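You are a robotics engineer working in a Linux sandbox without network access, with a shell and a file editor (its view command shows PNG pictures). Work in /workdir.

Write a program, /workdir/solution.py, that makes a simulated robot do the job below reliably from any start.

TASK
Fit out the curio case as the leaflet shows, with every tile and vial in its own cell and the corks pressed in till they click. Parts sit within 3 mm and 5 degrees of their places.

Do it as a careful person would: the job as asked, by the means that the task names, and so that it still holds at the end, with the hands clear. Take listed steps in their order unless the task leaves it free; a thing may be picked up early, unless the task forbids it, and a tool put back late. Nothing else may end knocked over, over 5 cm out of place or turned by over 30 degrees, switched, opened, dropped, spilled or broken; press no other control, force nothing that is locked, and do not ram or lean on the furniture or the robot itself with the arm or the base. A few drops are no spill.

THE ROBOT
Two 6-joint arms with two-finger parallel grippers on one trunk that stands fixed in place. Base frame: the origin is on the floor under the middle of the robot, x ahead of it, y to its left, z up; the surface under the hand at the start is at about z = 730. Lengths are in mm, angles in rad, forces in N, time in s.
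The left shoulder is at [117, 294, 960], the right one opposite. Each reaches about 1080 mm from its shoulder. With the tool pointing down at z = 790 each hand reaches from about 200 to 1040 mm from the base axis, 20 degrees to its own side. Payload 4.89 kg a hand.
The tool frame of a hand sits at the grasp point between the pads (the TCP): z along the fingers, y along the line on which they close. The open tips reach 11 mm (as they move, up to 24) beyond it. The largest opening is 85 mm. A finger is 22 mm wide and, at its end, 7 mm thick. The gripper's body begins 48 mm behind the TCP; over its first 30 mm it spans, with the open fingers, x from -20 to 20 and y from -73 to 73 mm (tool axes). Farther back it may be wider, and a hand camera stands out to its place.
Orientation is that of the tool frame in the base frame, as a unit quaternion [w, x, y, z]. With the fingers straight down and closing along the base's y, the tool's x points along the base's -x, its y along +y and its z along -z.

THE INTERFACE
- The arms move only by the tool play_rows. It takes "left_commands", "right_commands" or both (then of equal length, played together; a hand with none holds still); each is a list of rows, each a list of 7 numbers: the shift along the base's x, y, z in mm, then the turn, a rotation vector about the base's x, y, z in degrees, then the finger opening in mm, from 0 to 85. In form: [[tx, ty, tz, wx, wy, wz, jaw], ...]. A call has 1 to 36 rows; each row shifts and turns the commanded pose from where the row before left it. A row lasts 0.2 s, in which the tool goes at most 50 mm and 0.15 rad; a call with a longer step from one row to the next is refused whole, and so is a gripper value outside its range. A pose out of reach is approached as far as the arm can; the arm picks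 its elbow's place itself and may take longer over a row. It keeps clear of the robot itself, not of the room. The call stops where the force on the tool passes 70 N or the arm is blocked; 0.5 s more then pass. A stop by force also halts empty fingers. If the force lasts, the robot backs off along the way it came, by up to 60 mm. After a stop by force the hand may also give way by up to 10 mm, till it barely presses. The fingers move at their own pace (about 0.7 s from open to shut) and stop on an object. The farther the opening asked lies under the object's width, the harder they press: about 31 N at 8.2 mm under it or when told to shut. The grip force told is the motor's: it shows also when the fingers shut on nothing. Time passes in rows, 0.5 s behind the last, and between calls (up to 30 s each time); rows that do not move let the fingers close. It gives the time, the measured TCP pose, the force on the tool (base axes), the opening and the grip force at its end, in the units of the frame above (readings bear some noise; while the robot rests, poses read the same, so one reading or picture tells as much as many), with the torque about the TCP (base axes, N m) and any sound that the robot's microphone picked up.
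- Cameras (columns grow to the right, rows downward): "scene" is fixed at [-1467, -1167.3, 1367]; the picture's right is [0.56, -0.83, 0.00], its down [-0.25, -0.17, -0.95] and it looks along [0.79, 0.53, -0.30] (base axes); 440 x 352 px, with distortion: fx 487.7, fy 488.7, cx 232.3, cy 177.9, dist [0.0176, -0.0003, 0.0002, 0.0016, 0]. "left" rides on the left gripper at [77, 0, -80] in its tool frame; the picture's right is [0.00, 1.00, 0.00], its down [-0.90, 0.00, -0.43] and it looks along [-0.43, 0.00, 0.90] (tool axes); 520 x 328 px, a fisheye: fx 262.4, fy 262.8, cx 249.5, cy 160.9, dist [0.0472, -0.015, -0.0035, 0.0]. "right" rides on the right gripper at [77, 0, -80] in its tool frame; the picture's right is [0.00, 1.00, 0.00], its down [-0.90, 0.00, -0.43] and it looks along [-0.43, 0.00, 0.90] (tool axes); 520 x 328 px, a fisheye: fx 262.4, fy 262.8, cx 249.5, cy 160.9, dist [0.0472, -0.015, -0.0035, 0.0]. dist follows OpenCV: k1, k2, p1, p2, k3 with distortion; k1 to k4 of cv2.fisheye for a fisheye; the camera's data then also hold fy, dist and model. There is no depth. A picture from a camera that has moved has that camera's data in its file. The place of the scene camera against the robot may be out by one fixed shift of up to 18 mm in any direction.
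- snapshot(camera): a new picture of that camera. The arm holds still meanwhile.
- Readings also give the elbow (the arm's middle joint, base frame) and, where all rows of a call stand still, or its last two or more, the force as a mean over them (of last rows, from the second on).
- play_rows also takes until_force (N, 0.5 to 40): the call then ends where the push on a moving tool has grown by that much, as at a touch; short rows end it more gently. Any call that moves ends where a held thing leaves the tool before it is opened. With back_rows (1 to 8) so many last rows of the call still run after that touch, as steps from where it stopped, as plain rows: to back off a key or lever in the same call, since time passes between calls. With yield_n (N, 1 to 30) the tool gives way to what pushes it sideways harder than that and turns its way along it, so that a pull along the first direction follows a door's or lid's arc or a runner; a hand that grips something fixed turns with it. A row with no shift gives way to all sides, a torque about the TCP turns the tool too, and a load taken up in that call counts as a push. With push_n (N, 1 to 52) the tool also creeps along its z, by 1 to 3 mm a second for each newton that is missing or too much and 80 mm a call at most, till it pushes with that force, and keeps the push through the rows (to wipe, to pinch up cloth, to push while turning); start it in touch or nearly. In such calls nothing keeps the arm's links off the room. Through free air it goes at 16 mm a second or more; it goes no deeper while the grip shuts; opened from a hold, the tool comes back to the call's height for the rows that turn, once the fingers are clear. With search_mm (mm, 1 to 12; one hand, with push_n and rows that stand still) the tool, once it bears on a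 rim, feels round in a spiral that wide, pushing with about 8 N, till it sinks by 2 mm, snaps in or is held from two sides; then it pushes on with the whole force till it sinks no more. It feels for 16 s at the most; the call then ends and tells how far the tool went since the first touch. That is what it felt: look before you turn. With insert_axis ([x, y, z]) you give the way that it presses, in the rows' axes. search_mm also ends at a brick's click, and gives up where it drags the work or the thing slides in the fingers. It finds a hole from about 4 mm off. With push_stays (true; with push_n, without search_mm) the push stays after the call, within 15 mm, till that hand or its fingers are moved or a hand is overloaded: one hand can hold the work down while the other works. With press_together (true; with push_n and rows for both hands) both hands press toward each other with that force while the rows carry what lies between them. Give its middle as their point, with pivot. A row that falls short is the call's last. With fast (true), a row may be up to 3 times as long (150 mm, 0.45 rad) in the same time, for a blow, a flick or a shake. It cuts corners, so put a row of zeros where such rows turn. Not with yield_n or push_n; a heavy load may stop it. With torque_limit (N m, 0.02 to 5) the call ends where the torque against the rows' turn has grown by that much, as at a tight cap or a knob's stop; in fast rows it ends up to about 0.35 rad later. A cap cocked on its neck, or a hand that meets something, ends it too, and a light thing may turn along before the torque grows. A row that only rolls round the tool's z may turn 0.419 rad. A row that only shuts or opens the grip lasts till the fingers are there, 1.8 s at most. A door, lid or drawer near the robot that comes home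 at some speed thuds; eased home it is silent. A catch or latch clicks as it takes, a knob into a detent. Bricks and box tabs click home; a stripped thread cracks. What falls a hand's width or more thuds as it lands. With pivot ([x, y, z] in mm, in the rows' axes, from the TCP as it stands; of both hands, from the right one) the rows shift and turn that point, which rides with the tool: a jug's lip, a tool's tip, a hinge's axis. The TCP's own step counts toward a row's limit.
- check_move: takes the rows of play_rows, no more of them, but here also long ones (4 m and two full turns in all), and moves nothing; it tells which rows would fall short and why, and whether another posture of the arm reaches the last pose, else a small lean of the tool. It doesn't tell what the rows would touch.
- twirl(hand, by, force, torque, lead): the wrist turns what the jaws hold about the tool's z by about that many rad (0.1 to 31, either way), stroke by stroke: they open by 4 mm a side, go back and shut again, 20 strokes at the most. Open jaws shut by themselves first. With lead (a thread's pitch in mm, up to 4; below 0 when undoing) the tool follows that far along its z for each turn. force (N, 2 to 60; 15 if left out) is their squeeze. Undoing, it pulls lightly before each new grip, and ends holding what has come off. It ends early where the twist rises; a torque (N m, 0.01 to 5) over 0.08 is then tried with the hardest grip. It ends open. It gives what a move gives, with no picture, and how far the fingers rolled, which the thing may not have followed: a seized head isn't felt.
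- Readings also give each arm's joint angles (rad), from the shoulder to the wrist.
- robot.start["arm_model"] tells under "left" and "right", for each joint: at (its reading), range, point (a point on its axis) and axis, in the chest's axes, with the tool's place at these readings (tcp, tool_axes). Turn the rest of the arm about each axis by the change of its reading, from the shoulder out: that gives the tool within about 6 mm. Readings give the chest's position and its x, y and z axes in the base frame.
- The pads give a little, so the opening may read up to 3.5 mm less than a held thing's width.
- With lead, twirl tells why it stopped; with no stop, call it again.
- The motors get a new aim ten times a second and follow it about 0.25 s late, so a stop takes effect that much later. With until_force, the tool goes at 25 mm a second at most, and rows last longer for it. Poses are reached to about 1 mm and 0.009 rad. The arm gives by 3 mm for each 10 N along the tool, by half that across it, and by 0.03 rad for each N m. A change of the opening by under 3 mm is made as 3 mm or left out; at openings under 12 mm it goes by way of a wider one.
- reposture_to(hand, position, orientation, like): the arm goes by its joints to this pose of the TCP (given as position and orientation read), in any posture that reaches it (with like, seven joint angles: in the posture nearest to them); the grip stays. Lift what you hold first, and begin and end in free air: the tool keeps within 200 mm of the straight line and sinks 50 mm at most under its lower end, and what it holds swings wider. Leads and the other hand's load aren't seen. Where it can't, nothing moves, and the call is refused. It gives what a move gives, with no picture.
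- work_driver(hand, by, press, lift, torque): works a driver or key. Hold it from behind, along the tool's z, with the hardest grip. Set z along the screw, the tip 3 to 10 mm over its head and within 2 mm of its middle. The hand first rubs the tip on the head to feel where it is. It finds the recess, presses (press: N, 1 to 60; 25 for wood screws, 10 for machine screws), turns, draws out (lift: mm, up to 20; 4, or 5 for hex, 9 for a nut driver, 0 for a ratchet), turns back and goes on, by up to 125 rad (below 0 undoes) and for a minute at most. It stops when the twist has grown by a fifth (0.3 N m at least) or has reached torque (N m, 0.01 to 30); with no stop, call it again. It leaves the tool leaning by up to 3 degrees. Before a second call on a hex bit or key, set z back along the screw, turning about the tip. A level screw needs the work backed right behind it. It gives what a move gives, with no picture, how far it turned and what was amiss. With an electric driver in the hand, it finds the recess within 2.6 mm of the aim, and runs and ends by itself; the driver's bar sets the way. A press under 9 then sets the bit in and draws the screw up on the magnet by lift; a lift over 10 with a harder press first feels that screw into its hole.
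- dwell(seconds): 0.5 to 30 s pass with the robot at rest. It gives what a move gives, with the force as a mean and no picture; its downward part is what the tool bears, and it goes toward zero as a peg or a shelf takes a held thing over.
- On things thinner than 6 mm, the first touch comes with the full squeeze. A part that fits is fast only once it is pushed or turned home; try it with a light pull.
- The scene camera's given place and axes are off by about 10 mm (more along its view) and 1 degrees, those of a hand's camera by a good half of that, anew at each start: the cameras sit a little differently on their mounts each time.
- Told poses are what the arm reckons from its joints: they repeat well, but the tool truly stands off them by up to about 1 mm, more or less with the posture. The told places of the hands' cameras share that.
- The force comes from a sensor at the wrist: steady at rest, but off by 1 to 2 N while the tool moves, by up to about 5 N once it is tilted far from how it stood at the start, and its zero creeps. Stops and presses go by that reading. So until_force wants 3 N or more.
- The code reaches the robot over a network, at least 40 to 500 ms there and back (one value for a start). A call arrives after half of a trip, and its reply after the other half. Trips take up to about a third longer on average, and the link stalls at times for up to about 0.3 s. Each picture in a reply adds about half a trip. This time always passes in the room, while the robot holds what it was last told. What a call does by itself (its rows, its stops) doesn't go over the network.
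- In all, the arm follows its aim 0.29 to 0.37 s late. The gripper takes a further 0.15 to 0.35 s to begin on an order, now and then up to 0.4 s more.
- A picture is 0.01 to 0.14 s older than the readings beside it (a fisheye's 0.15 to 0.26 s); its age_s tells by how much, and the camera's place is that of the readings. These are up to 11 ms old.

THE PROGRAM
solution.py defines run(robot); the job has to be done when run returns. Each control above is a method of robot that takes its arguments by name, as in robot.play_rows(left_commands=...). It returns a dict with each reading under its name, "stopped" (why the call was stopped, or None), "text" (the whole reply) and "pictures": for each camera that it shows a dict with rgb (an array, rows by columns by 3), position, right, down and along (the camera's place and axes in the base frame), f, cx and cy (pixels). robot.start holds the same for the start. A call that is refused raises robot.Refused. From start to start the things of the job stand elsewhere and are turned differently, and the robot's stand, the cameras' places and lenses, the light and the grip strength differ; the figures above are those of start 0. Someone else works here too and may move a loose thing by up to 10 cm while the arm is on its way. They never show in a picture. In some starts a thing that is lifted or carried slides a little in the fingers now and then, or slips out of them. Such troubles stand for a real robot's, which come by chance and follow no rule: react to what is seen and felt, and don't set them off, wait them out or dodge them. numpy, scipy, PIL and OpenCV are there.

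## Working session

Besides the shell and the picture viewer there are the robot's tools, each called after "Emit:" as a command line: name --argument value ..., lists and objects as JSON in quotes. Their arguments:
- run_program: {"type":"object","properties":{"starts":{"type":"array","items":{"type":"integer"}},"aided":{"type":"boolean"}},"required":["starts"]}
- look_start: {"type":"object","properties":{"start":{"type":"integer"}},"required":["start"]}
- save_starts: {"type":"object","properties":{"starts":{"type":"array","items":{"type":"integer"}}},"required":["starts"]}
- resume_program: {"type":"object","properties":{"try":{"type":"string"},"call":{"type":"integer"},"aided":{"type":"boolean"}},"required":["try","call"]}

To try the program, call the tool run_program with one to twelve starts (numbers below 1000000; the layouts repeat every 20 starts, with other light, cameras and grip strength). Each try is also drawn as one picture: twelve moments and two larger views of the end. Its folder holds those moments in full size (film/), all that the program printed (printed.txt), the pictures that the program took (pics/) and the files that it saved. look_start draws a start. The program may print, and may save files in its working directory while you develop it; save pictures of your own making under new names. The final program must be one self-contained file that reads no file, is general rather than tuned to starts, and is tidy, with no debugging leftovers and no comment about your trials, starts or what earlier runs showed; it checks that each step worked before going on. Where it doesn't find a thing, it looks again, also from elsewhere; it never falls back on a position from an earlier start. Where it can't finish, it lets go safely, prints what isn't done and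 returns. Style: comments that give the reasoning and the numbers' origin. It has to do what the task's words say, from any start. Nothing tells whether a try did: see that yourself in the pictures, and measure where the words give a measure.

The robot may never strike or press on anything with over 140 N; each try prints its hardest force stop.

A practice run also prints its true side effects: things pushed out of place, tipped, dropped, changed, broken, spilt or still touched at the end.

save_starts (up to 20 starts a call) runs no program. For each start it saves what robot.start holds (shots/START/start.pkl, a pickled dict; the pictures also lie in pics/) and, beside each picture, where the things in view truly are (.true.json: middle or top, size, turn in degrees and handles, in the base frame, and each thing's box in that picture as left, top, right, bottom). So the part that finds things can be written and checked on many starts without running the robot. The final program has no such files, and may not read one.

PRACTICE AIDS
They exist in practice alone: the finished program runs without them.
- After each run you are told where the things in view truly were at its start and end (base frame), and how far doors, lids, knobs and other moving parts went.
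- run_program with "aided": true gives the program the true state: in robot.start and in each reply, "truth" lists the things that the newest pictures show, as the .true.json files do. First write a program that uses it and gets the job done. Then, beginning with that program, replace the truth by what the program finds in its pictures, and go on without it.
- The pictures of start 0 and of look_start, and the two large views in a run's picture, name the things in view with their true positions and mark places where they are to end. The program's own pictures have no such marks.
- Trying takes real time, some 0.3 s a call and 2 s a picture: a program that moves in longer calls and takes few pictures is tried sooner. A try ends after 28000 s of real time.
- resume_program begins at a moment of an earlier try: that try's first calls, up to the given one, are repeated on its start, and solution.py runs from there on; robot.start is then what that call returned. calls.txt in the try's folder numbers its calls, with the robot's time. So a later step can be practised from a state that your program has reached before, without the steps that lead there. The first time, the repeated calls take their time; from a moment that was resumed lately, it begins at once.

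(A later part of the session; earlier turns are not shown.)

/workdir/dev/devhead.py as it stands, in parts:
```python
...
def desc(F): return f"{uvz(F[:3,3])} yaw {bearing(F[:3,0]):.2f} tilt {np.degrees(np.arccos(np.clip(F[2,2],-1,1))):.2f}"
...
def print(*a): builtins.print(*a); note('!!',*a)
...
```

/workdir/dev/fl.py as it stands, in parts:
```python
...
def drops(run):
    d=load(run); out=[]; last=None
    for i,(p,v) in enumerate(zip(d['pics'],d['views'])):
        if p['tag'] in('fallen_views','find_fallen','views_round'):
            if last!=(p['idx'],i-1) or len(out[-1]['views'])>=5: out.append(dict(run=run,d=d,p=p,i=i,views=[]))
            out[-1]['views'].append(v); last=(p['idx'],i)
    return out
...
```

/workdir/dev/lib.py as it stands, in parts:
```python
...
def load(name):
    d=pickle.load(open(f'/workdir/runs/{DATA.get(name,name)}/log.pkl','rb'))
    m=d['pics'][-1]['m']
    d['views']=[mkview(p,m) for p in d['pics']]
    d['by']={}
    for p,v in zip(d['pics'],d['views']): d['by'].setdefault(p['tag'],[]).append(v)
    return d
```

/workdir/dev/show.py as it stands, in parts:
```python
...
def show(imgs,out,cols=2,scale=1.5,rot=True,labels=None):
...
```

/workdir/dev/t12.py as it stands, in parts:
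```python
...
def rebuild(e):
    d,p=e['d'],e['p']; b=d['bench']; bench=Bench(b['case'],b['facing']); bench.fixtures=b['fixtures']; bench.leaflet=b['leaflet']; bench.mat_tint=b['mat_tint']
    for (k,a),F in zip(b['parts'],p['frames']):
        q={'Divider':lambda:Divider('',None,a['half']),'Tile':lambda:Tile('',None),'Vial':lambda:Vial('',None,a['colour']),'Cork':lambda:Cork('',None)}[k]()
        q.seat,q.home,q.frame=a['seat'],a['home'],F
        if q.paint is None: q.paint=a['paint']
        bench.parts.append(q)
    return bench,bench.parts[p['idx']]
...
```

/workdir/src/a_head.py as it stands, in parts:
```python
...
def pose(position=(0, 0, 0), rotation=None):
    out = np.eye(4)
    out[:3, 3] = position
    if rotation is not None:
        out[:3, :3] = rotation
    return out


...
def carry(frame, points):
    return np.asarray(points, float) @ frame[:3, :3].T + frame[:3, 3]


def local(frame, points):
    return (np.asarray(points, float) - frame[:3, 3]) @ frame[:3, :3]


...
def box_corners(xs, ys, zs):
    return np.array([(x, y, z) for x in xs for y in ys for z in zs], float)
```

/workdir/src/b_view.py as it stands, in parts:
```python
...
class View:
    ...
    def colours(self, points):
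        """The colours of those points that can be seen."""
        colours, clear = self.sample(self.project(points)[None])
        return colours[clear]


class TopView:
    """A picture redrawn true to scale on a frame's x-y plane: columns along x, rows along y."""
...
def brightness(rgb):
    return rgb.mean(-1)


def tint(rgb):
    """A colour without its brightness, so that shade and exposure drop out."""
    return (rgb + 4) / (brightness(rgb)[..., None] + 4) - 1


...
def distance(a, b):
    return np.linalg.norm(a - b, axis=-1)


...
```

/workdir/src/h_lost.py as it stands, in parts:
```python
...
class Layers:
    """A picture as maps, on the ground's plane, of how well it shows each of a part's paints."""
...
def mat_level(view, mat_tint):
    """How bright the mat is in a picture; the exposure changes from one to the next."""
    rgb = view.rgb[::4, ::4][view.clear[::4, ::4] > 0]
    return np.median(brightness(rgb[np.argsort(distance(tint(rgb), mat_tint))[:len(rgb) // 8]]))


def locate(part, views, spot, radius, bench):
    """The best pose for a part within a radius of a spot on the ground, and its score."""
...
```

```bash
cd /workdir; cat src/d_case.py src/f_leaflet.py; cat dev/devhead.py dev/x5.py dev/t12.py dev/fl.py dev/lib.py dev/ed.py dev/show.py; cat dev/tr.sh dev/ev.sh; ls; ls runs 2>/dev/null | tail -30
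```

```text
# ----------------------------------------------------------------------------------------------
# The case, which also serves to calibrate the hand camera
# ----------------------------------------------------------------------------------------------
def find_rings(view, frame, half, step):
    """Sockets on a plane: a coloured ring round a darker hole, on white. Gives (score, place)s."""
    top = TopView(view, frame, half, half, step)
    white = top.ring_mean(top.rgb, RING_R + 1.5, SOCKET_HALF)
    ring = top.ring_mean(top.rgb, HOLE_R + 1, RING_R - 1)
    hole = top.ring_mean(top.rgb, 0, HOLE_R - 1.5)
    # The same colour all the way round tells a ring from a patchwork of other things.
    spread = top.ring_mean((tint(top.rgb) ** 2).sum(-1), HOLE_R + 1, RING_R - 1) \
        - (top.ring_mean(tint(top.rgb), HOLE_R + 1, RING_R - 1) ** 2).sum(-1)
    colourful = np.minimum(distance(tint(ring), tint(white)), distance(tint(ring), tint(hole)))
    darker = 1 - brightness(hole) / np.maximum(white.min(-1), 10)
    score = np.clip(colourful - np.sqrt(np.abs(spread)), 0, 0.6) * np.clip(darker, 0, 1)
    score *= top.ring_mean(top.clear, 0, RING_R) > 0.97
    return [(score[at], top.points[at]) for at in top.peaks(score, 0.04, 30, 3)]


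def case_outline(sockets):
    rim = np.vstack([rectangle(*CASE_OUT, spacing=4), rectangle(*CASE_IN, spacing=4)])
    # Leave out the rim's inner edge where the slots break it, halfway between the cells.
    x, y = rim[:, 0, 0], rim[:, 0, 1]
    lengthwise = np.abs(rim[:, 1, 0]) > 0.5
    parts = [rim[np.abs(wrap(np.where(lengthwise, x, y + PITCH / 2), PITCH)) > 5]]
    for cell in sockets:
        centre = (*cell, SOCKET_Z)
        parts += [circle(RING_R, centre), circle(HOLE_R, centre),
                  rectangle(SOCKET_HALF, SOCKET_HALF, centre, spacing=4)]
    return np.vstack(parts)


def match_case(view, rings):
    """The case's pose and the sockets' cells that best explain three rings and the rim."""
    seen = rings[:, :2] @ (1, 1j)
    best = (0.0, None, None)
    for sockets in permutations(CELLS, 3):
        # Cells 6 to 11 would give the same case turned by 180 degrees.
        if sockets[0] not in CELLS[:6]:
            continue
        # As complex numbers, a turn and a scale are one factor. The scale tells how far along
        # their rays the rings really lie.
        cells = np.array(sockets) @ (1, 1j)
        factor, offset = np.polyfit(cells, seen, 1)
        if abs(abs(factor) - 1) > 0.2 or np.abs(factor * cells + offset - seen).max() > 6:
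            continue
        middle = view.eye + (np.array([offset.real, offset.imag, rings[0, 2]]) - view.eye) / abs(factor)
        frame = flat_pose(*(middle - SOCKET_Z * UP), np.angle(factor, deg=True))
        frame, share = fit_outline([view], frame, lambda *_: [(case_outline(sockets), None)],
                                   (8, 8, 20, 1, 1, 5), (5, 3, 2))
        best = max(best, (share, frame, sockets), key=lambda found: found[0])
    return best


def calibrate(views, case, sockets, height_known):
    """Solve for the camera's error on its mount and the case's pose, from views all round it."""
    def unpack(values):
        return nudge(values[:6]), case @ flat_pose(*values[6:8], 0 if height_known else values[8], values[9])

    def solve(misses, values, scale):
        # The task puts the mount within about 6 mm and 0.6 degrees; that is a weak prior.
        return least_squares(lambda v: np.r_[misses(v), 0.2 * v[:6] / (6, 6, 6, 0.6, 0.6, 0.6)],
                             values, loss="cauchy", f_scale=scale).x

    # First from the rings' middles, which are found even when the camera is 15 mm out.
    centres = np.array([(*cell, SOCKET_Z) for cell in sockets])
    sightings = [(view, centre, view.project(found[0][1]))
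                 for view in views for centre in centres
                 for found in [find_rings(view, case @ pose(centre), 42, 0.7)]
                 if found and distance(found[0][1], carry(case, centre)) < 22]
    if len(sightings) < 2 * len(views):
        raise Trouble("the case is not where it seemed to be")

    def ring_misses(values):
        mount_error, frame = unpack(values)
        return np.concatenate([view.project(carry(frame, centre), view.told @ mount_error) - pixel
                               for view, centre, pixel in sightings])

    values = solve(ring_misses, np.zeros(10), 1.5)
    outline = case_outline(sockets)
    for reach in (2.5, 1.5):
        for view in views:
            view.correct(unpack(values)[0])
        sets = [Edges(view, place(unpack(values)[1], outline), reach, least=8) for view in views]

        def edge_misses(values):
            mount_error, frame = unpack(values)
            placed = place(frame, outline)
            return np.concatenate([edges.misses(placed, edges.view.told @ mount_error) for edges in sets])

        values = solve(edge_misses, values, 0.3)
    if np.median(np.abs(edge_misses(values))) > 0.4:
        raise Trouble("the pictures of the case do not agree")
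    for view in views:
        view.correct(unpack(values)[0])
    return unpack(values)


def spot_rings(view):
    """The likeliest sockets in a picture from afar, at whatever height they fit best."""
    best = []
    for z in TABLE_Z + 30 + np.array([0, -30, 30, -70, 70]):
        below = view.eye + view.camera[:3, 2] * (z - view.eye[2]) / min(view.camera[2, 2], -0.5)
        rings = find_rings(view, flat_pose(*below[:2], z, 0), 480, 2.0)
        best = max(best, rings, key=lambda found: sum(score for score, _ in found))
    return best


def outward(hand, point):
    """The bearing from the arm's foot to a point."""
    return bearing(point - hand.joint_points[0])


def look_from_afar(hand, point, height):
    """Look at a point from as steeply above as the arm can, keeping the hand at that height."""
    for lean in (-15, 0, 15, 30):
        target = hand.looking_at(point, 380, outward(hand, point), lean)
        target[2, 3] = max(target[2, 3], height)
        if hand.reaches(target):
            hand.travel(target, target[2, 3])
            return hand.look()
    return None


def find_case(hands):
    """Gives the hand that is to do the job, the case's rough pose and the sockets' cells."""
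    hints = sorted((ring for hand in hands for ring in spot_rings(hand.first_view)),
                   key=lambda ring: -ring[0])
    places = [point for _, point in hints[:3]]
    # If the first pictures give no lead, the whole half circle before the robot is scanned.
    places += [750 * heading(yaw) + (TABLE_Z + 30) * UP for yaw in (0, -30, 30, -60, 60, -90, 90)]
    height = min(hand.at[2] for hand in hands)
    for point in places:
        for _ in range(3):
            hand, other = sorted(hands, key=lambda h: distance(h.joint_points[0], point))
            park(other)
            view = look_from_afar(hand, point, height)
            rings = np.array([centre for _, centre in spot_rings(view)] if view else [])
            if len(rings) == 3:
                share, case, sockets = match_case(view, rings)
                if share > 0.5:
                    hand, other = sorted(hands, key=lambda h: distance(h.joint_points[0], case[:3, 3]))
                    park(other)
                    return hand, flat_pose(*case[:3, 3], bearing(case[:3, 0])), sockets
            if not len(rings):
                break
            point = rings[0]
    raise Trouble("the case was not found")


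def park(hand):
    """High up before its own shoulder, the idle hand is out of the other's way."""
    spot = hand.joint_points[0] + (380, 0, 0)
    spot[2] = max(hand.at[2], TABLE_Z + 350)
    if distance(hand.at, spot) > 60:
        hand.travel(pose(spot, tool_axes(0)), spot[2])


def facing(hand, case):
    """The bearing across the case that leads away from the arm."""
    away = outward(hand, case[:3, 3])
    return away + wrap(bearing(case[:3, 1]) - away, 180)


def measure_case(hand, case, sockets):
    """Calibrate on near and far views, from both ends and one side, upright and leaning."""
    views = []
    for yaw, lean, range_ in ((90, -25, 250), (90, 0, 165), (0, 15, 230), (0, -25, 240),
                              (0, -8, 165), (-90, 0, 165), (-90, -25, 250)):
        for yaw in facing(hand, case) + yaw * np.array([1.0, 0.7, 0.4]):
            target = hand.looking_at(case[:3, 3], range_, yaw, lean)
            if hand.reaches(target):
                hand.travel(target, case[2, 3] + 100)
                views.append(hand.look())
                break
    if len(views) < 4:
        raise Trouble("the case is too far away to be seen from all sides")
    hand.mount_error, case = calibrate(views, case, sockets, False)
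    # From above, a higher case and a lower camera look much alike. A touch on the rim tells which.
    yaw = facing(hand, case)
    rim = pose(case[:3, 3] - (CASE_OUT[1] - 4) * heading(yaw) + tip_length(0) * UP, tool_axes(yaw))
    hand.jaw = 0.0
    hand.travel(moved(rim, 15 * UP), case[2, 3] + 100)
    if hand.touch(moved(rim, -8 * UP), 4) and abs(hand.at[2] - rim[2, 3]) < 5:
        hand.mount_error, case = calibrate(views, moved(case, (hand.at[2] - rim[2, 3]) * UP), sockets, True)
    return case, views


# ----------------------------------------------------------------------------------------------
# The leaflet, whose picture "from above" tells which tile goes where
# ----------------------------------------------------------------------------------------------
class Plan:
    """A four-cornered picture on the leaflet, read as if it showed the case from above."""

    def __init__(self, view, corners, contour):
        # With the lens's bend taken out the sides are straight; sharp corners are where they meet.
        corners, contour = view.rays(corners), view.rays(contour)
        sides = np.cross(corners, np.roll(corners, -1, 0))
        nearest = np.abs(contour @ (sides / np.linalg.norm(sides, axis=1)[:, None]).T).argmin(1)
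        sides = np.array([np.linalg.svd(contour[nearest == i][2:-2], full_matrices=False)[2][-1]
                          for i in range(4)])
        rays = np.cross(np.roll(sides, 1, 0), sides)
        rays /= np.linalg.norm(rays, axis=1, keepdims=True) * np.sign(rays[:, 2:])
        # Turn the list so that it begins with the bottom edge, from left to right.
        height = rays @ view.camera[2, :3]
        rays = np.roll(rays, -np.argmin(height + np.roll(height, -1)), 0)
        x, y = CASE_OUT
        self.view = view
        self.warp = cv2.getPerspectiveTransform(np.float32([(-x, -y), (x, -y), (x, y), (-x, y)]),
                                                np.float32(rays[:, :2] / rays[:, 2:]))
        # The bottom edge is level and of known length, which fixes its place in the room.
        ends = rays[:2] @ view.camera[:3, :3].T
        ends /= np.abs(ends[:, 2:])
        ends = view.eye + ends * 2 * x * PLAN_SCALE / distance(*ends)
        self.frame = flat_pose(*ends.mean(0), bearing(ends[1] - ends[0]))
        # Seen from straight above, a cell looks the same upside down; seen aslant, it does not.
        grid = box_corners(np.arange(-18, 19, 2), np.arange(-18, 19, 2), (0,))
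        cells = np.array([self.colours(cell, grid) for cell in CELLS])
        self.symmetry = 1 - np.abs(cells - cells[:, ::-1]).sum() \
            / np.abs(cells - cells.mean(1, keepdims=True)).sum()

    def colours(self, cell, points):
        rays = np.c_[points[:, :2] + cell, np.ones(len(points))] @ self.warp.T
        return self.view.sample(self.view.project(rays, np.eye(4))[None])[0][0]

    def looks(self, cell):
        return np.array([np.median(self.colours(cell, points), axis=0) for points in (TILE_FACE, KNOB_FACE)])

    def socket_match(self, cells, colours):
        """From -1 to 1: how well the hues of rings in these cells agree with the sockets'."""
        ring = circle((RING_R + HOLE_R) / 2)[:, 0]
        corners = box_corners((-18, 18), (-18, 18), (0,))
        hues = np.array([tint(self.colours(cell, ring).mean(0)) - tint(self.colours(cell, corners).mean(0))
                         for cell in cells])
        return np.min((hues * colours).sum(1) / np.linalg.norm(colours, axis=1)
                      / np.maximum(np.linalg.norm(hues, axis=1), 0.08))


def spot_plan(view):
    """The picture on white paper that is most like a plan of the case, or None."""
    paper = cv2.morphologyEx(cv2.blur(view.rgb.min(-1), (3, 3)), cv2.MORPH_CLOSE, np.ones((151, 151)))
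    plans = []
    for level in (0.55, 0.7):
        ink = cv2.morphologyEx(np.uint8(brightness(view.rgb) < level * paper), cv2.MORPH_CLOSE, np.ones((3, 3)))
        for contour in cv2.findContours(ink, cv2.RETR_LIST, cv2.CHAIN_APPROX_NONE)[0]:
            hull = cv2.convexHull(contour, clockwise=True)
            corners = cv2.approxPolyDP(hull, 0.04 * cv2.arcLength(hull, True), True)[:, 0]
            if len(corners) == 4 and cv2.contourArea(contour) > max(900, 0.85 * cv2.contourArea(hull)) \
                    and view.clear[contour[:, 0, 1], contour[:, 0, 0]].all():
                plans.append(Plan(view, corners, contour[:, 0]))
    return max((plan for plan in plans if plan.symmetry > 0.15), key=lambda plan: plan.symmetry, default=None)


def traits(looks):
    """Numbers to compare a set of tiles by, from the colours of their faces and knobs. Each tile
    counts only against the rest of its set, since print is paler than paint and lit otherwise."""
    both = shade_free(np.array(looks))
    both = ((both - both.mean(0)) * [[1.0], [0.6]]).reshape(len(looks), -1)
    return both / np.sqrt((both ** 2).sum(1).mean())



import pickle, sys, builtins, traceback
np.set_printoptions(suppress=True,precision=2,linewidth=200)
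U=np.array([1,1,0])/2**.5; V=np.array([1,-1,0])/2**.5
def W(u,v,z): return u*U+v*V+z*UP
def uvz(p): p=np.asarray(p); return np.stack([p@U,p@V,p[...,2]],-1)
def desc(F): return f"{uvz(F[:3,3])} yaw {bearing(F[:3,0]):.2f} tilt {np.degrees(np.arccos(np.clip(F[2,2],-1,1))):.2f}"
LOG=[]; TAG=['']; JOB=[None]; TRACE=open('trace.txt','w')
def note(*a): builtins.print(*a,file=TRACE,flush=True)
def print(*a): builtins.print(*a); note('!!',*a)
def caller():
    f=sys._getframe(2); names=[]
    while f:
        n=f.f_code.co_name
        if n not in ('play','go','touch','trace','travel','swing_to','rise','set_jaw','look','wrapped','look_at','lower','<listcomp>'): names.append(n)
        f=f.f_back
    return names[0]
def look(self):
    rep=self.robot.snapshot(camera=self.side); p=dict(rep['pictures'][self.side]); job=JOB[0]
    p.update(tcp=self.at.copy(),R=self.tool[:3,:3].copy(),gap=self.gap,tag=caller(),m=self.mount_error.copy(),truth=rep.get('truth'),t=self.reply['t'])
    if job is not None and job.to_do:
        part=job.to_do[0]
        p.update(part=part.name,kind=type(part).__name__,frame=part.frame,seat=part.seat,case=job.bench.case,held=job.held,fallen=part.fallen,paint=part.paint,idx=job.bench.parts.index(part),frames=[q.frame for q in job.bench.parts])
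    LOG.append(p); note(f"   look {len(LOG)-1} {p['tag']}")
    return self.view_of(rep)
Hand.look=look
_play=Hand.play
def play(self,steps,**o):
    out=_play(self,steps,**o); r=self.reply; c=caller()
    if o or out or r.get('heard') or not np.any(steps) or c.startswith('seat'):
        note(f"   {r['t']:6.1f} {c:12s} uvz{uvz(self.at)} gap {self.gap:.1f} F{np.array([self.force@U,self.force@V,self.force[2]]).round(1)} {' '.join(f'{k[:5]}={v}' for k,v in o.items())} {("HIT" if "as much as was asked" in out else out[:120]) if out else ""} {r.get('heard') or ''}")
        if 'push_n' in o: note('      ',r['text'][:600].replace('\n',' | '))
    return out
Hand.play=play
_put=Job.put_in
def put_in(self,part):
    note('==',part.name); return _put(self,part)
Job.put_in=put_in
_init=Job.__init__
def init(self,robot): _init(self,robot); JOB[0]=self
Job.__init__=init
_fit=Part.fit
def fit(self,view,frame):
    f,s=_fit(self,view,frame)
    if sys._getframe(1).f_code.co_name not in('<listcomp>','sightings'): note(f"   fit {desc(f)} share {s:.2f}")
    return f,s
Part.fit=fit
_cg=Job.choose_grip
def cg(self,part,goals):
    import time; t=time.process_time(); g,goal=_cg(self,part,goals); a,b=part.frame@g.tool,goal@g.tool
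    note(f"   grip cost {g.cost} w{g.widths} lean {tilt_of(-a[:3,2]):.0f}>{tilt_of(-b[:3,2]):.0f} cam {bearing(-a[:3,0]):.0f}>{bearing(-b[:3,0]):.0f} goal {desc(goal)} {time.process_time()-t:.1f}s")
    return g,goal
Job.choose_grip=cg
_conf=Job.confirm
def conf(self,part):
    _conf(self,part); self.hand.rise(self.clear_z); self.hand.look()
Job.confirm=conf
def dump(**k): pickle.dump(dict(pics=LOG,**k),open('log.pkl','wb'))
_run=run
def run(robot):
    try: _run(robot)
    except Exception: print(traceback.format_exc()[-700:])
    finally:
        j=JOB[0]; b=getattr(j,'bench',None); dump(case=b and b.case,sockets=getattr(j,'sockets',None),bench=b and {**vars(b),'parts':[(type(q).__name__,vars(q)) for q in b.parts]})
# data collection: put some parts in, then drop the next ones on the way and photograph them
class Dropped(Exception): pass
ARM={'rows':None}
_play2=Hand.play
def play2(self,steps,**o):
    job=JOB[0]
    if ARM['rows'] is not None and job.grip is not None and not o:
        if ARM['rows']<len(steps):
            n=ARM['rows']; ARM['rows']=None; steps=list(steps)
            rows=[[*map(float,s),0.0] for s in steps[:n]]
            if ARM['tilt']:
                ax=self.tool[:3,1]*ARM['tilt']/6; rows+=[[0,0,3,*map(float,ax),0.0]]*6
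            for i in range(0,len(rows),30): self.read(self.robot.play_rows(right_commands=rows[i:i+30]))
            self.jaw=self.gap+12
            self.read(self.robot.play_rows(right_commands=[[*map(float,s*(1,1,0,0,0,0)),self.jaw] for s in (steps[n:]+[np.zeros(6)]*8)[:8]]))
            self.aim=self.tool.copy(); raise Dropped()
        ARM['rows']-=len(steps)
    return _play2(self,steps,**o)
Hand.play=play2
def work(self):
    rng=np.random.default_rng(int(self.hands[0].at[0]*10+self.hands[1].at[1]*100)%100000+SEED)
    self.prepare(); first,count=PLANS[rng.integers(len(PLANS))]
    for i,part in enumerate(list(self.to_do)):
        if i>=first+count: break
        if i<first:
            for _ in range(4):
                try: self.put_in(part); break
                except Trouble as t: print(part.name,t); self.let_go(part)
        else:
            d=distance(part.frame[:3,3],(self.bench.case@part.seat)[:3,3])
            ARM.update(rows=int(8+rng.uniform(0.15,1.05)*d/10),tilt=rng.choice([0,0,28,-35]) if not isinstance(part,Divider) else 0)
            try:
                self.put_in(part); note('not dropped')
            except (Dropped,Trouble) as t:
                ARM['rows']=None
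                spot=np.r_[(self.hand.tool@self.held)[:2,3],self.bench.ground]; self.grip=None; part.frame=pose(spot); part.fallen=True
                self.hand.rise(self.clear_z); self.hand.play([np.zeros(6)]*10)
                fallen_views(self,spot); part.frame=None
            ARM['rows']=None
        self.to_do.pop(0)
def fallen_views(self,spot):
    for yaw,leans in ((0,(-25,-10,5)),(0,(15,25)),(90,(10,-5)),(180,(10,-5)),(-90,(10,-5))):
        yaw+=self.bench.facing; self.look_at(spot+10*UP+15*heading(yaw),210,yaw,leans)
Job.work=work
SEED=0
PLANS=[(0,5),(2,3),(5,6),(9,6),(14,6),(14,6),(17,3)]
from fl import *
import itertools
def rebuild(e):
    d,p=e['d'],e['p']; b=d['bench']; bench=Bench(b['case'],b['facing']); bench.fixtures=b['fixtures']; bench.leaflet=b['leaflet']; bench.mat_tint=b['mat_tint']
    for (k,a),F in zip(b['parts'],p['frames']):
        q={'Divider':lambda:Divider('',None,a['half']),'Tile':lambda:Tile('',None),'Vial':lambda:Vial('',None,a['colour']),'Cork':lambda:Cork('',None)}[k]()
        q.seat,q.home,q.frame=a['seat'],a['home'],F
        if q.paint is None: q.paint=a['paint']
        bench.parts.append(q)
    return bench,bench.parts[p['idx']]
def wire(part,F):
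    o=[]
    for ring,lo,hi,_ in part.prisms:
        if isinstance(part,(Tile,Divider)): ring=rectangle(*part.blocks[0][:2],spacing=3,corner=0)
        o+=[carry(F,ring[:,0]+z*UP) for z in (lo,hi)]
    return np.vstack(o),carry(F,np.vstack([part.notches,[[0,0,part.blocks[-1][2]]]]))
def pic(v,part,F,size=190):
    c=carry(F,part.centre*UP); r=max(part.blocks[0][0]*1.25,part.blocks[-1][2]*.95)
    im=np.ascontiguousarray(np.clip(crop(v,c,r,size),0,255).astype(np.uint8))
    for pts,col,rad in zip(wire(part,F),((0,255,255),(255,0,255)),(0,2)):
        q=v.eye+(pts-v.eye)*((c[2]-v.eye[2])/(pts[:,2]-v.eye[2]))[:,None]; q=local(flat_pose(*c,-135),q)
        for x,y,_ in q: cv2.circle(im,(int((x+r)/(2*r)*size),int((r-y)/(2*r)*size)),max(rad,1) if rad else 1,col,-1)
    return im
def one(a):
    run,i=a; e=[e for e in drops(run) if e['i']==i][0]; bench,part=rebuild(e); t=time.time()
    F,sc=locate(part,e['views'],np.r_[e['p']['frame'][:2,3],bench.ground],110,bench); t=time.time()-t
    tr=[x for x in (e['p']['truth'] or []) if type(part).__name__.lower() in x['name']]
    h=lambda x:x['size'][2]/2
    x=min(tr,key=lambda x:distance(np.array(x['centre']),carry(F,h(x)*UP)),default=None)
    s=f"{run[-1]}:{i} {type(part).__name__[0]} sc {sc:.2f} z {F[2,3]-bench.ground:.0f} tilt {tilt_of(F[:3,2]):.0f}"
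    if x and distance(np.array(x['centre']),carry(F,h(x)*UP))<40: s+=f" true {x.get('tilt',0)} err {(carry(F,h(x)*UP)-x['centre']).round(0)}"
    return s+f' {t:.1f}s',np.hstack([pic(v,part,F) for v in e['views'][:2]]),f'{run[-1]}:{i} {sc:.2f}'
ALL={'D':'1:24 1:31 1:38 6:20 x7:21','T':'2:38 2:45 2:52 2:59 2:66 2:73 6:110 6:117 6:124 6:131 6:138 6:145 7:61 7:68 7:75 7:82 7:89',
 'V':'3:72 3:79 3:86 4:75 4:82 4:89 7:96 8:75 8:82 8:89 9:72 9:79 9:86','C':'3:93 3:100 3:107 4:96 4:103 8:96 8:103 8:110 9:93 9:100'}
if __name__=='__main__':
    from multiprocessing import Pool
    names=' '.join(ALL.get(a,a) for a in sys.argv[1:]).split()
    jobs=[(('021_start'+n[1]) if n[0]=='x' else n.split(':')[0] if '_' in n else '022_start'+n[0],int(n.split(':')[1])) for n in names]
    out=Pool(2).map(one,jobs,1)
    for s,_,_ in out: print(s)
    show([o[1] for o in out],'/workdir/pics/v.png',cols=4,scale=1,rot=False,labels=[o[2] for o in out])
from lib import *
def drops(run):
    d=load(run); out=[]; last=None
    for i,(p,v) in enumerate(zip(d['pics'],d['views'])):
        if p['tag'] in('fallen_views','find_fallen','views_round'):
            if last!=(p['idx'],i-1) or len(out[-1]['views'])>=5: out.append(dict(run=run,d=d,p=p,i=i,views=[]))
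            out[-1]['views'].append(v); last=(p['idx'],i)
    return out
def crop(v,c,r=75,size=220,yaw=-45):
    t=TopView(v,flat_pose(*c,yaw-90),r,r,2*r/size); return t.rgb[::-1][:size,:size]
if __name__=='__main__':
    ims=[];lab=[]
    for s in (1,2,3,4,6,7,8,9):
        seen=set()
        for e in drops(f'022_start{s}'):
            p=e['p']
            if p['idx'] in seen: continue
            seen.add(p['idx']); ims.append(crop(e['views'][0],p['frame'][:3,3]+10*UP,100)); lab.append(f"{s}:{e['i']} {p['kind'][0]}{p['idx']}")
    show(ims,'/workdir/pics/v.png',cols=8,scale=1,rot=False,labels=lab)
import glob, pickle, sys, time
exec(''.join(open(f).read() for f in sorted(glob.glob('/workdir/src/[a-z]_*.py'))))
from show import show
np.set_printoptions(suppress=True,precision=2,linewidth=200)
U=np.array([1,1,0])/2**.5; V=np.array([1,-1,0])/2**.5
def W(u,v,z): return u*U+v*V+z*UP
def uvz(p): p=np.asarray(p); return np.stack([p@U,p@V,p[...,2]],-1)
def mkview(p,m=np.eye(4)): return View(p,pose(p['tcp'],p['R']),p['gap'],m)
def desc(F): return f"{uvz(F[:3,3])} yaw {bearing(F[:3,0]):.2f} tilt {np.degrees(np.arccos(np.clip(F[2,2],-1,1))):.2f}"
def overlay(view,outlines,scale=2):
    im=cv2.resize(np.clip(view.rgb,0,255).astype(np.uint8),None,fx=scale,fy=scale,interpolation=cv2.INTER_CUBIC)
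    for o in outlines:
        for p in view.project(o[:,0]):
            x,y=np.round((p+.5)*scale-.5).astype(int)
            if 0<=x<im.shape[1] and 0<=y<im.shape[0]: cv2.circle(im,(x,y),1,(255,0,255),-1) if scale>2 else im.__setitem__((y,x),(255,0,255))
    return im
DATA={1:'009_start1',2:'009_start2',3:'010_start3',8:'010_start8',9:'010_start9',4:'011_start4',6:'011_start6',7:'011_start7'}
def load(name):
    d=pickle.load(open(f'/workdir/runs/{DATA.get(name,name)}/log.pkl','rb'))
    m=d['pics'][-1]['m']
    d['views']=[mkview(p,m) for p in d['pics']]
    d['by']={}
    for p,v in zip(d['pics'],d['views']): d['by'].setdefault(p['tag'],[]).append(v)
    return d
def sub(p,*pairs):
    p='/workdir/'+p; s=open(p).read()
    for a,b in pairs:
        assert s.count(a)==1,(p,a,s.count(a))
        s=s.replace(a,b)
    open(p,'w').write(s)
def between(p,a,b,new):
    p='/workdir/'+p; s=open(p).read(); i=s.index(a); j=s.index(b,i) if b else len(s)
    open(p,'w').write(s[:i]+new+s[j:])
import pickle, sys, numpy as np, cv2
from PIL import Image
def show(imgs,out,cols=2,scale=1.5,rot=True,labels=None):
    t=[]
    for i,im in enumerate(imgs):
        im=np.asarray(im)
        if im.dtype!=np.uint8: im=np.clip(im,0,255).astype(np.uint8)
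        if im.ndim==2: im=np.dstack([im]*3)
        if rot: im=im[::-1,::-1]
        im=cv2.resize(np.ascontiguousarray(im),None,fx=scale,fy=scale,interpolation=cv2.INTER_CUBIC)
        cv2.putText(im,str(labels[i] if labels else i),(5,22),0,.7,(255,0,255),2)
        t.append(im)
    H=max(x.shape[0] for x in t); Wd=max(x.shape[1] for x in t)
    t=[np.pad(x,((0,H-x.shape[0]),(0,Wd-x.shape[1]),(0,0))) for x in t]
    while len(t)%cols: t.append(np.zeros_like(t[0]))
    Image.fromarray(np.vstack([np.hstack(t[i:i+cols]) for i in range(0,len(t),cols)])).save(out)
if __name__=='__main__':
    pics=pickle.load(open(f'/workdir/runs/{sys.argv[1]}/log.pkl','rb'))['pics']
    idx=[int(x) for x in sys.argv[2].split(',')]
    show([pics[i]['rgb'] for i in idx],'/workdir/pics/v.png',cols=int(sys.argv[3]),scale=float(sys.argv[4]),labels=idx)
#!/bin/bash
# tr.sh run from-pattern [max lines]
sed -e 's/stopped in row [0-9]* (right hand): the force on the tool changed.*/HIT/' -e 's/  */ /g' -e '/^Traceback/,$d' /workdir/runs/$1/trace.txt | awk -v p="$2" 'index($0,p){f=1} f' | head -${3:-60} | cut -c1-170
#!/bin/bash
# ev.sh run pattern before after
sed -e 's/  */ /g' -e '/^!! Traceback/,$d' /workdir/runs/$1/trace.txt | grep -m${5:-1} -B${3:-6} -A${4:-4} -- "$2" | cut -c1-150
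__pycache__
dev
montage.py
pics
runs
shots
solution.py
src
start0
truths.txt
011_start7
012_start1
013_start1
014_start1
015_start1
016_start1
017_start1
018_start1
018_start2
018_start3
018_start4
019_start1
019_start2
019_start5
019_start6
020_start1
021_start2
021_start3
021_start4
021_start5
021_start6
021_start7
022_start1
022_start2
022_start3
022_start4
022_start6
022_start7
022_start8
022_start9
```

```bash
cd /workdir/dev; OMP_NUM_THREADS=1 python3 t12.py V C
```

```text
3:72 V sc 0.78 z 14 tilt 95 4.5s
3:79 V sc 0.60 z 2 tilt 5 true 0 err [1. 0. 1.] 4.2s
3:86 V sc 0.78 z 12 tilt 89 true 90 err [ 1.  1. -0.] 4.3s
4:75 V sc 0.81 z 12 tilt 90 4.5s
4:82 V sc 0.55 z 2 tilt 3 true 0 err [ 0. -0.  1.] 4.3s
4:89 V sc 0.47 z 12 tilt 88 true 90 err [-2.  0.  0.] 4.4s
7:96 V sc 0.49 z 30 tilt 82 4.4s
8:75 V sc 0.62 z 2 tilt 5 4.4s
8:82 V sc 0.64 z 2 tilt 89 true 90 err [-1. -1.  1.] 4.4s
8:89 V sc 0.56 z 1 tilt 2 true 0 err [-1. -1.  0.] 4.4s
9:72 V sc 0.55 z 2 tilt 4 4.4s
9:79 V sc 0.75 z 15 tilt 96 true 91 err [ 1. -0. -1.] 4.3s
9:86 V sc 0.78 z 14 tilt 95 true 90 err [-1.  0. -2.] 4.1s
3:93 C sc 0.72 z 4 tilt 22 4.5s
3:100 C sc 0.76 z 1 tilt 8 4.4s
3:107 C sc 0.79 z 1 tilt 5 4.5s
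4:96 C sc 0.41 z 18 tilt 128 4.4s
4:103 C sc 0.74 z 11 tilt 102 4.3s
8:96 C sc 0.78 z 2 tilt 5 4.3s
8:103 C sc 0.79 z 2 tilt 8 4.3s
8:110 C sc 0.73 z 1 tilt 8 4.3s
9:93 C sc 0.82 z 8 tilt 87 4.3s
9:100 C sc 0.75 z 1 tilt 11 4.3s
```

View /workdir/pics/v.png

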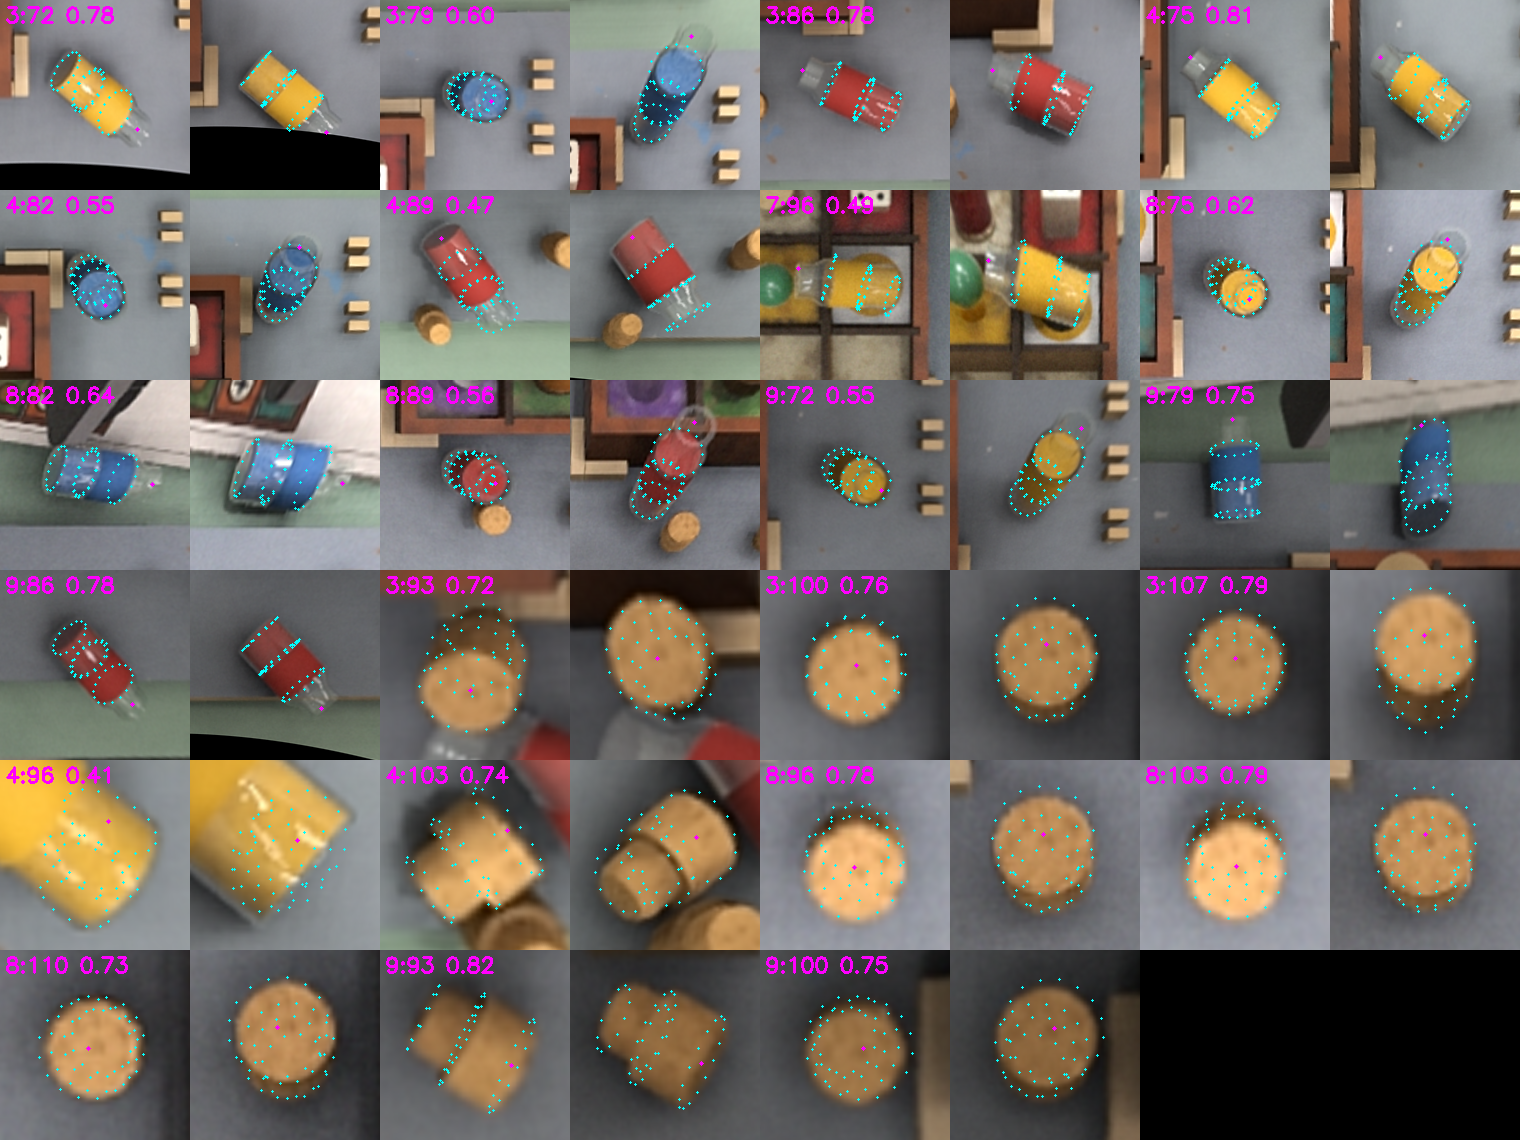

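```bash
cd /workdir/dev; cat > t13.py <<'E'
from t12 import *
for s in (1,2,3,4,6,7,8,9):
    d=pickle.load(open(f'/workdir/runs/022_start{s}/log.pkl','rb'))
    for k,a in d['bench']['parts']:
        if k=='Cork' and a['paint'] is not None: print(s,k,brightness(a['paint']).round(),tint(a['paint']))
        if k=='Tile' and a['paint'] is not None and s in(6,7): print(s,k,a['paint'].round(),a['looks'].round().tolist())
e=[e for e in drops('022_start6') if e['i']==20][0]; bench,part=rebuild(e)
spot=np.r_[e['p']['frame'][:2,3],bench.ground]
print([ (x['name'],x['centre'],x['yaw'],x.get('tilt')) for x in e['p']['truth'] if 'ivider' in x['name']], spot)
ims=[]
for v in e['views'][:4]:
    L=Layers(v,spot,140,part,bench.mat_tint); t=TopView(v,pose(spot),140,140,.7)
    ims+=[t.rgb*100/mat_level(v,bench.mat_tint),np.dstack([L.maps[0],L.maps[2],0*L.maps[0]])*255]
show(ims,'/workdir/pics/v.png',cols=4,scale=1,rot=False)
E
python3 t13.py
```

```text
3 Cork 114.0 [ 0.35  0.01 -0.37]
3 Cork 123.0 [ 0.35  0.01 -0.36]
3 Cork 118.0 [ 0.36  0.01 -0.37]
4 Cork 114.0 [ 0.34  0.03 -0.37]
4 Cork 123.0 [ 0.34  0.03 -0.37]
6 Tile [134.  48.  42.] [[125.0, 49.0, 44.0], [197.0, 189.0, 177.0]]
6 Tile [166. 148. 125.] [[173.0, 156.0, 135.0], [163.0, 134.0, 104.0]]
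6 Tile [164. 121.  41.] [[172.0, 129.0, 45.0], [77.0, 121.0, 90.0]]
6 Tile [ 52.  76. 107.] [[61.0, 92.0, 129.0], [223.0, 215.0, 208.0]]
6 Tile [48. 45. 42.] [[51.0, 45.0, 45.0], [155.0, 118.0, 49.0]]
6 Tile [ 59. 101.  93.] [[65.0, 111.0, 103.0], [177.0, 118.0, 121.0]]
7 Tile [112.  43.  38.] [[120.0, 48.0, 44.0], [198.0, 196.0, 183.0]]
7 Tile [162. 150. 127.] [[169.0, 159.0, 137.0], [150.0, 128.0, 99.0]]
7 Tile [154. 117.  41.] [[167.0, 127.0, 46.0], [77.0, 124.0, 93.0]]
7 Tile [50. 70. 97.] [[61.0, 93.0, 130.0], [217.0, 214.0, 206.0]]
7 Tile [47. 45. 42.] [[53.0, 50.0, 48.0], [159.0, 124.0, 52.0]]
7 Tile [52. 88. 81.] [[65.0, 109.0, 102.0], [185.0, 130.0, 132.0]]
7 Tile [106.  57.  28.] [[147.0, 83.0, 45.0], [168.0, 171.0, 169.0]]
7 Tile [71. 85. 50.] [[81.0, 98.0, 60.0], [124.0, 78.0, 36.0]]
7 Tile [79. 61. 84.] [[106.0, 82.0, 122.0], [155.0, 152.0, 151.0]]
8 Cork 120.0 [ 0.34  0.01 -0.35]
8 Cork 111.0 [ 0.34  0.01 -0.35]
8 Cork 110.0 [ 0.35  0.01 -0.36]
9 Cork 112.0 [ 0.37  0.01 -0.38]
9 Cork 123.0 [ 0.36  0.01 -0.37]
[('short divider', [554.0, -521.0, 751.0], -135.0, 0), ('short divider', [580.0, -547.0, 751.0], -135.0, 0), ('short divider', [606.0, -573.0, 751.0], -135.0, 0), ('long divider', [788.0, -385.0, 755.0], -135.0, 0), ('long divider', [694.0, -511.0, 767.0], -135.0, 9)] [ 706.92 -482.5   739.37]
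```

View /workdir/pics/v.png

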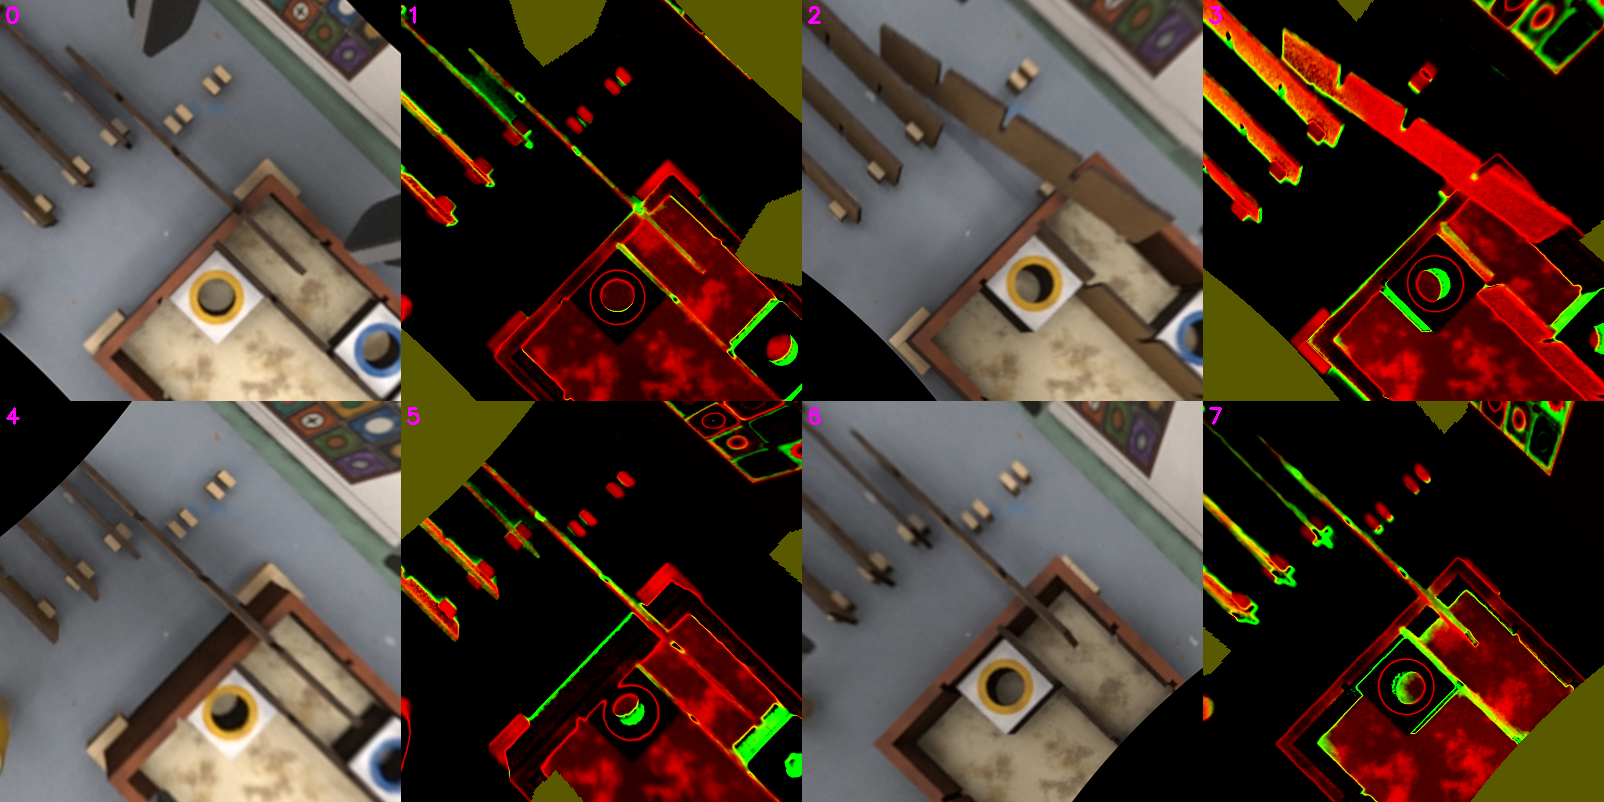

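```bash
cd /workdir/dev; cat > t14.py <<'E'
from t12 import *
def stat(n,c):
    if not len(c): return
    c=np.vstack(c); 
    if not len(c): return
    print(f"  {n:8s} lev {np.percentile(brightness(c),(10,50,90)).round()} tint {np.median(tint(c),0)} sd {tint(c).std(0)}")
for s in (1,4,6,7,9):
    d=load(f'022_start{s}'); b=d['bench']; case=b['case']; print(s,b['mat_tint'])
    out={k:[] for k in ('edge','face','floor','rim','chock')}
    for p,v in list(zip(d['pics'],d['views']))[:22]:
        if p.get('idx',0)>0 or p['gap']<10: continue
        k=100/mat_level(v,b['mat_tint'])
        for kind,a in b['parts'][2:5]:
            F=a['home']; e=local(F,v.eye); xs=np.array([-45,-40,-12,-5,5,12,40,45.])
            if np.linalg.norm(e)>330: continue
            out['edge'].append(k*v.colours(carry(F,box_corners(xs,(0,),(20,)))))
            if abs(e[1])>.35*e[2] and (a is b['parts'][2][1] and 0 or 1): out['face'].append(k*v.colours(carry(F,box_corners(xs,(2*np.sign(e[1]),),(13,)))))
        if distance(v.eye,case[:3,3])<300:
            out['floor'].append(k*v.colours(carry(case,box_corners(np.arange(-40,41,10),(0,-8,8),(-20,)))))
            out['rim'].append(k*v.colours(carry(case,box_corners((-75,-25,25,75),(-77,77),(0,)))))
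    for k,c in out.items(): stat(k,c)
for run,i in (('022_start1',24),('022_start1',31),('021_start7',21)):
    e=[e for e in drops(run) if e['i']==i][0]; bench,part=rebuild(e)
    F,sc=locate(part,e['views'],np.r_[e['p']['frame'][:2,3],bench.ground],110,bench); print(run,i,desc(F))
    stat('flat',[100/mat_level(v,bench.mat_tint)*v.colours(carry(F,box_corners(np.arange(-70,70,7),(0,),(10,)))) for v in e['views']])
E
OMP_NUM_THREADS=1 python3 t14.py
```

```text
1 [-0.02  0.    0.02]
  edge     lev [40. 46. 54.] tint [ 0.2  -0.03 -0.17] sd [0.02 0.01 0.02]
  face     lev [38. 41. 45.] tint [ 0.32  0.01 -0.33] sd [0.02 0.01 0.02]
  floor    lev [118. 142. 178.] tint [ 0.15  0.03 -0.18] sd [0.02 0.01 0.02]
  rim      lev [57. 67. 84.] tint [ 0.46 -0.1  -0.36] sd [0.05 0.01 0.04]
4 [ 0.   -0.01  0.01]
  edge     lev [57. 63. 73.] tint [ 0.19 -0.02 -0.17] sd [0.02 0.01 0.02]
  face     lev [55. 63. 68.] tint [ 0.31  0.01 -0.33] sd [0.02 0.01 0.01]
  floor    lev [123. 147. 193.] tint [ 0.14  0.04 -0.18] sd [0.03 0.01 0.03]
  rim      lev [58. 71. 91.] tint [ 0.44 -0.09 -0.35] sd [0.04 0.01 0.04]
6 [-0.02 -0.01  0.03]
  edge     lev [49. 56. 65.] tint [ 0.19 -0.03 -0.17] sd [0.03 0.01 0.03]
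  face     lev [49. 53. 57.] tint [ 0.33  0.   -0.33] sd [0.02 0.01 0.02]
  floor    lev [131. 154. 195.] tint [ 0.15  0.02 -0.17] sd [0.02 0.   0.02]
  rim      lev [62. 73. 87.] tint [ 0.46 -0.11 -0.34] sd [0.05 0.01 0.04]
7 [-0.04 -0.    0.04]
  edge     lev [43. 51. 61.] tint [ 0.16 -0.02 -0.15] sd [0.03 0.02 0.02]
  face     lev [39. 45. 51.] tint [ 0.29  0.01 -0.3 ] sd [0.02 0.02 0.02]
  floor    lev [121. 141. 168.] tint [ 0.13  0.03 -0.17] sd [0.02 0.01 0.02]
  rim      lev [58. 69. 79.] tint [ 0.43 -0.09 -0.33] sd [0.04 0.01 0.04]
9 [ 0.   -0.02  0.01]
  edge     lev [50. 54. 65.] tint [ 0.21 -0.03 -0.19] sd [0.03 0.01 0.03]
  face     lev [47. 52. 55.] tint [ 0.34 -0.   -0.34] sd [0.02 0.01 0.02]
  floor    lev [129. 151. 187.] tint [ 0.16  0.03 -0.19] sd [0.02 0.01 0.02]
  rim      lev [63. 72. 86.] tint [ 0.47 -0.11 -0.36] sd [0.05 0.01 0.04]
022_start1 24 [ 75.98 770.42 739.84] yaw 24.72 tilt 1.76
  flat     lev [46. 53. 58.] tint [ 0.25 -0.   -0.25] sd [0.05 0.02 0.06]
022_start1 31 [154.22 813.38 755.76] yaw 165.20 tilt 75.99
  flat     lev [102. 120. 135.] tint [ 0.28  0.01 -0.3 ] sd [0.06 0.01 0.06]
021_start7 21 [295.04 778.13 757.2 ] yaw -136.70 tilt 84.00
  flat     lev [101. 108. 129.] tint [ 0.27  0.02 -0.29] sd [0.02 0.01 0.02]
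```

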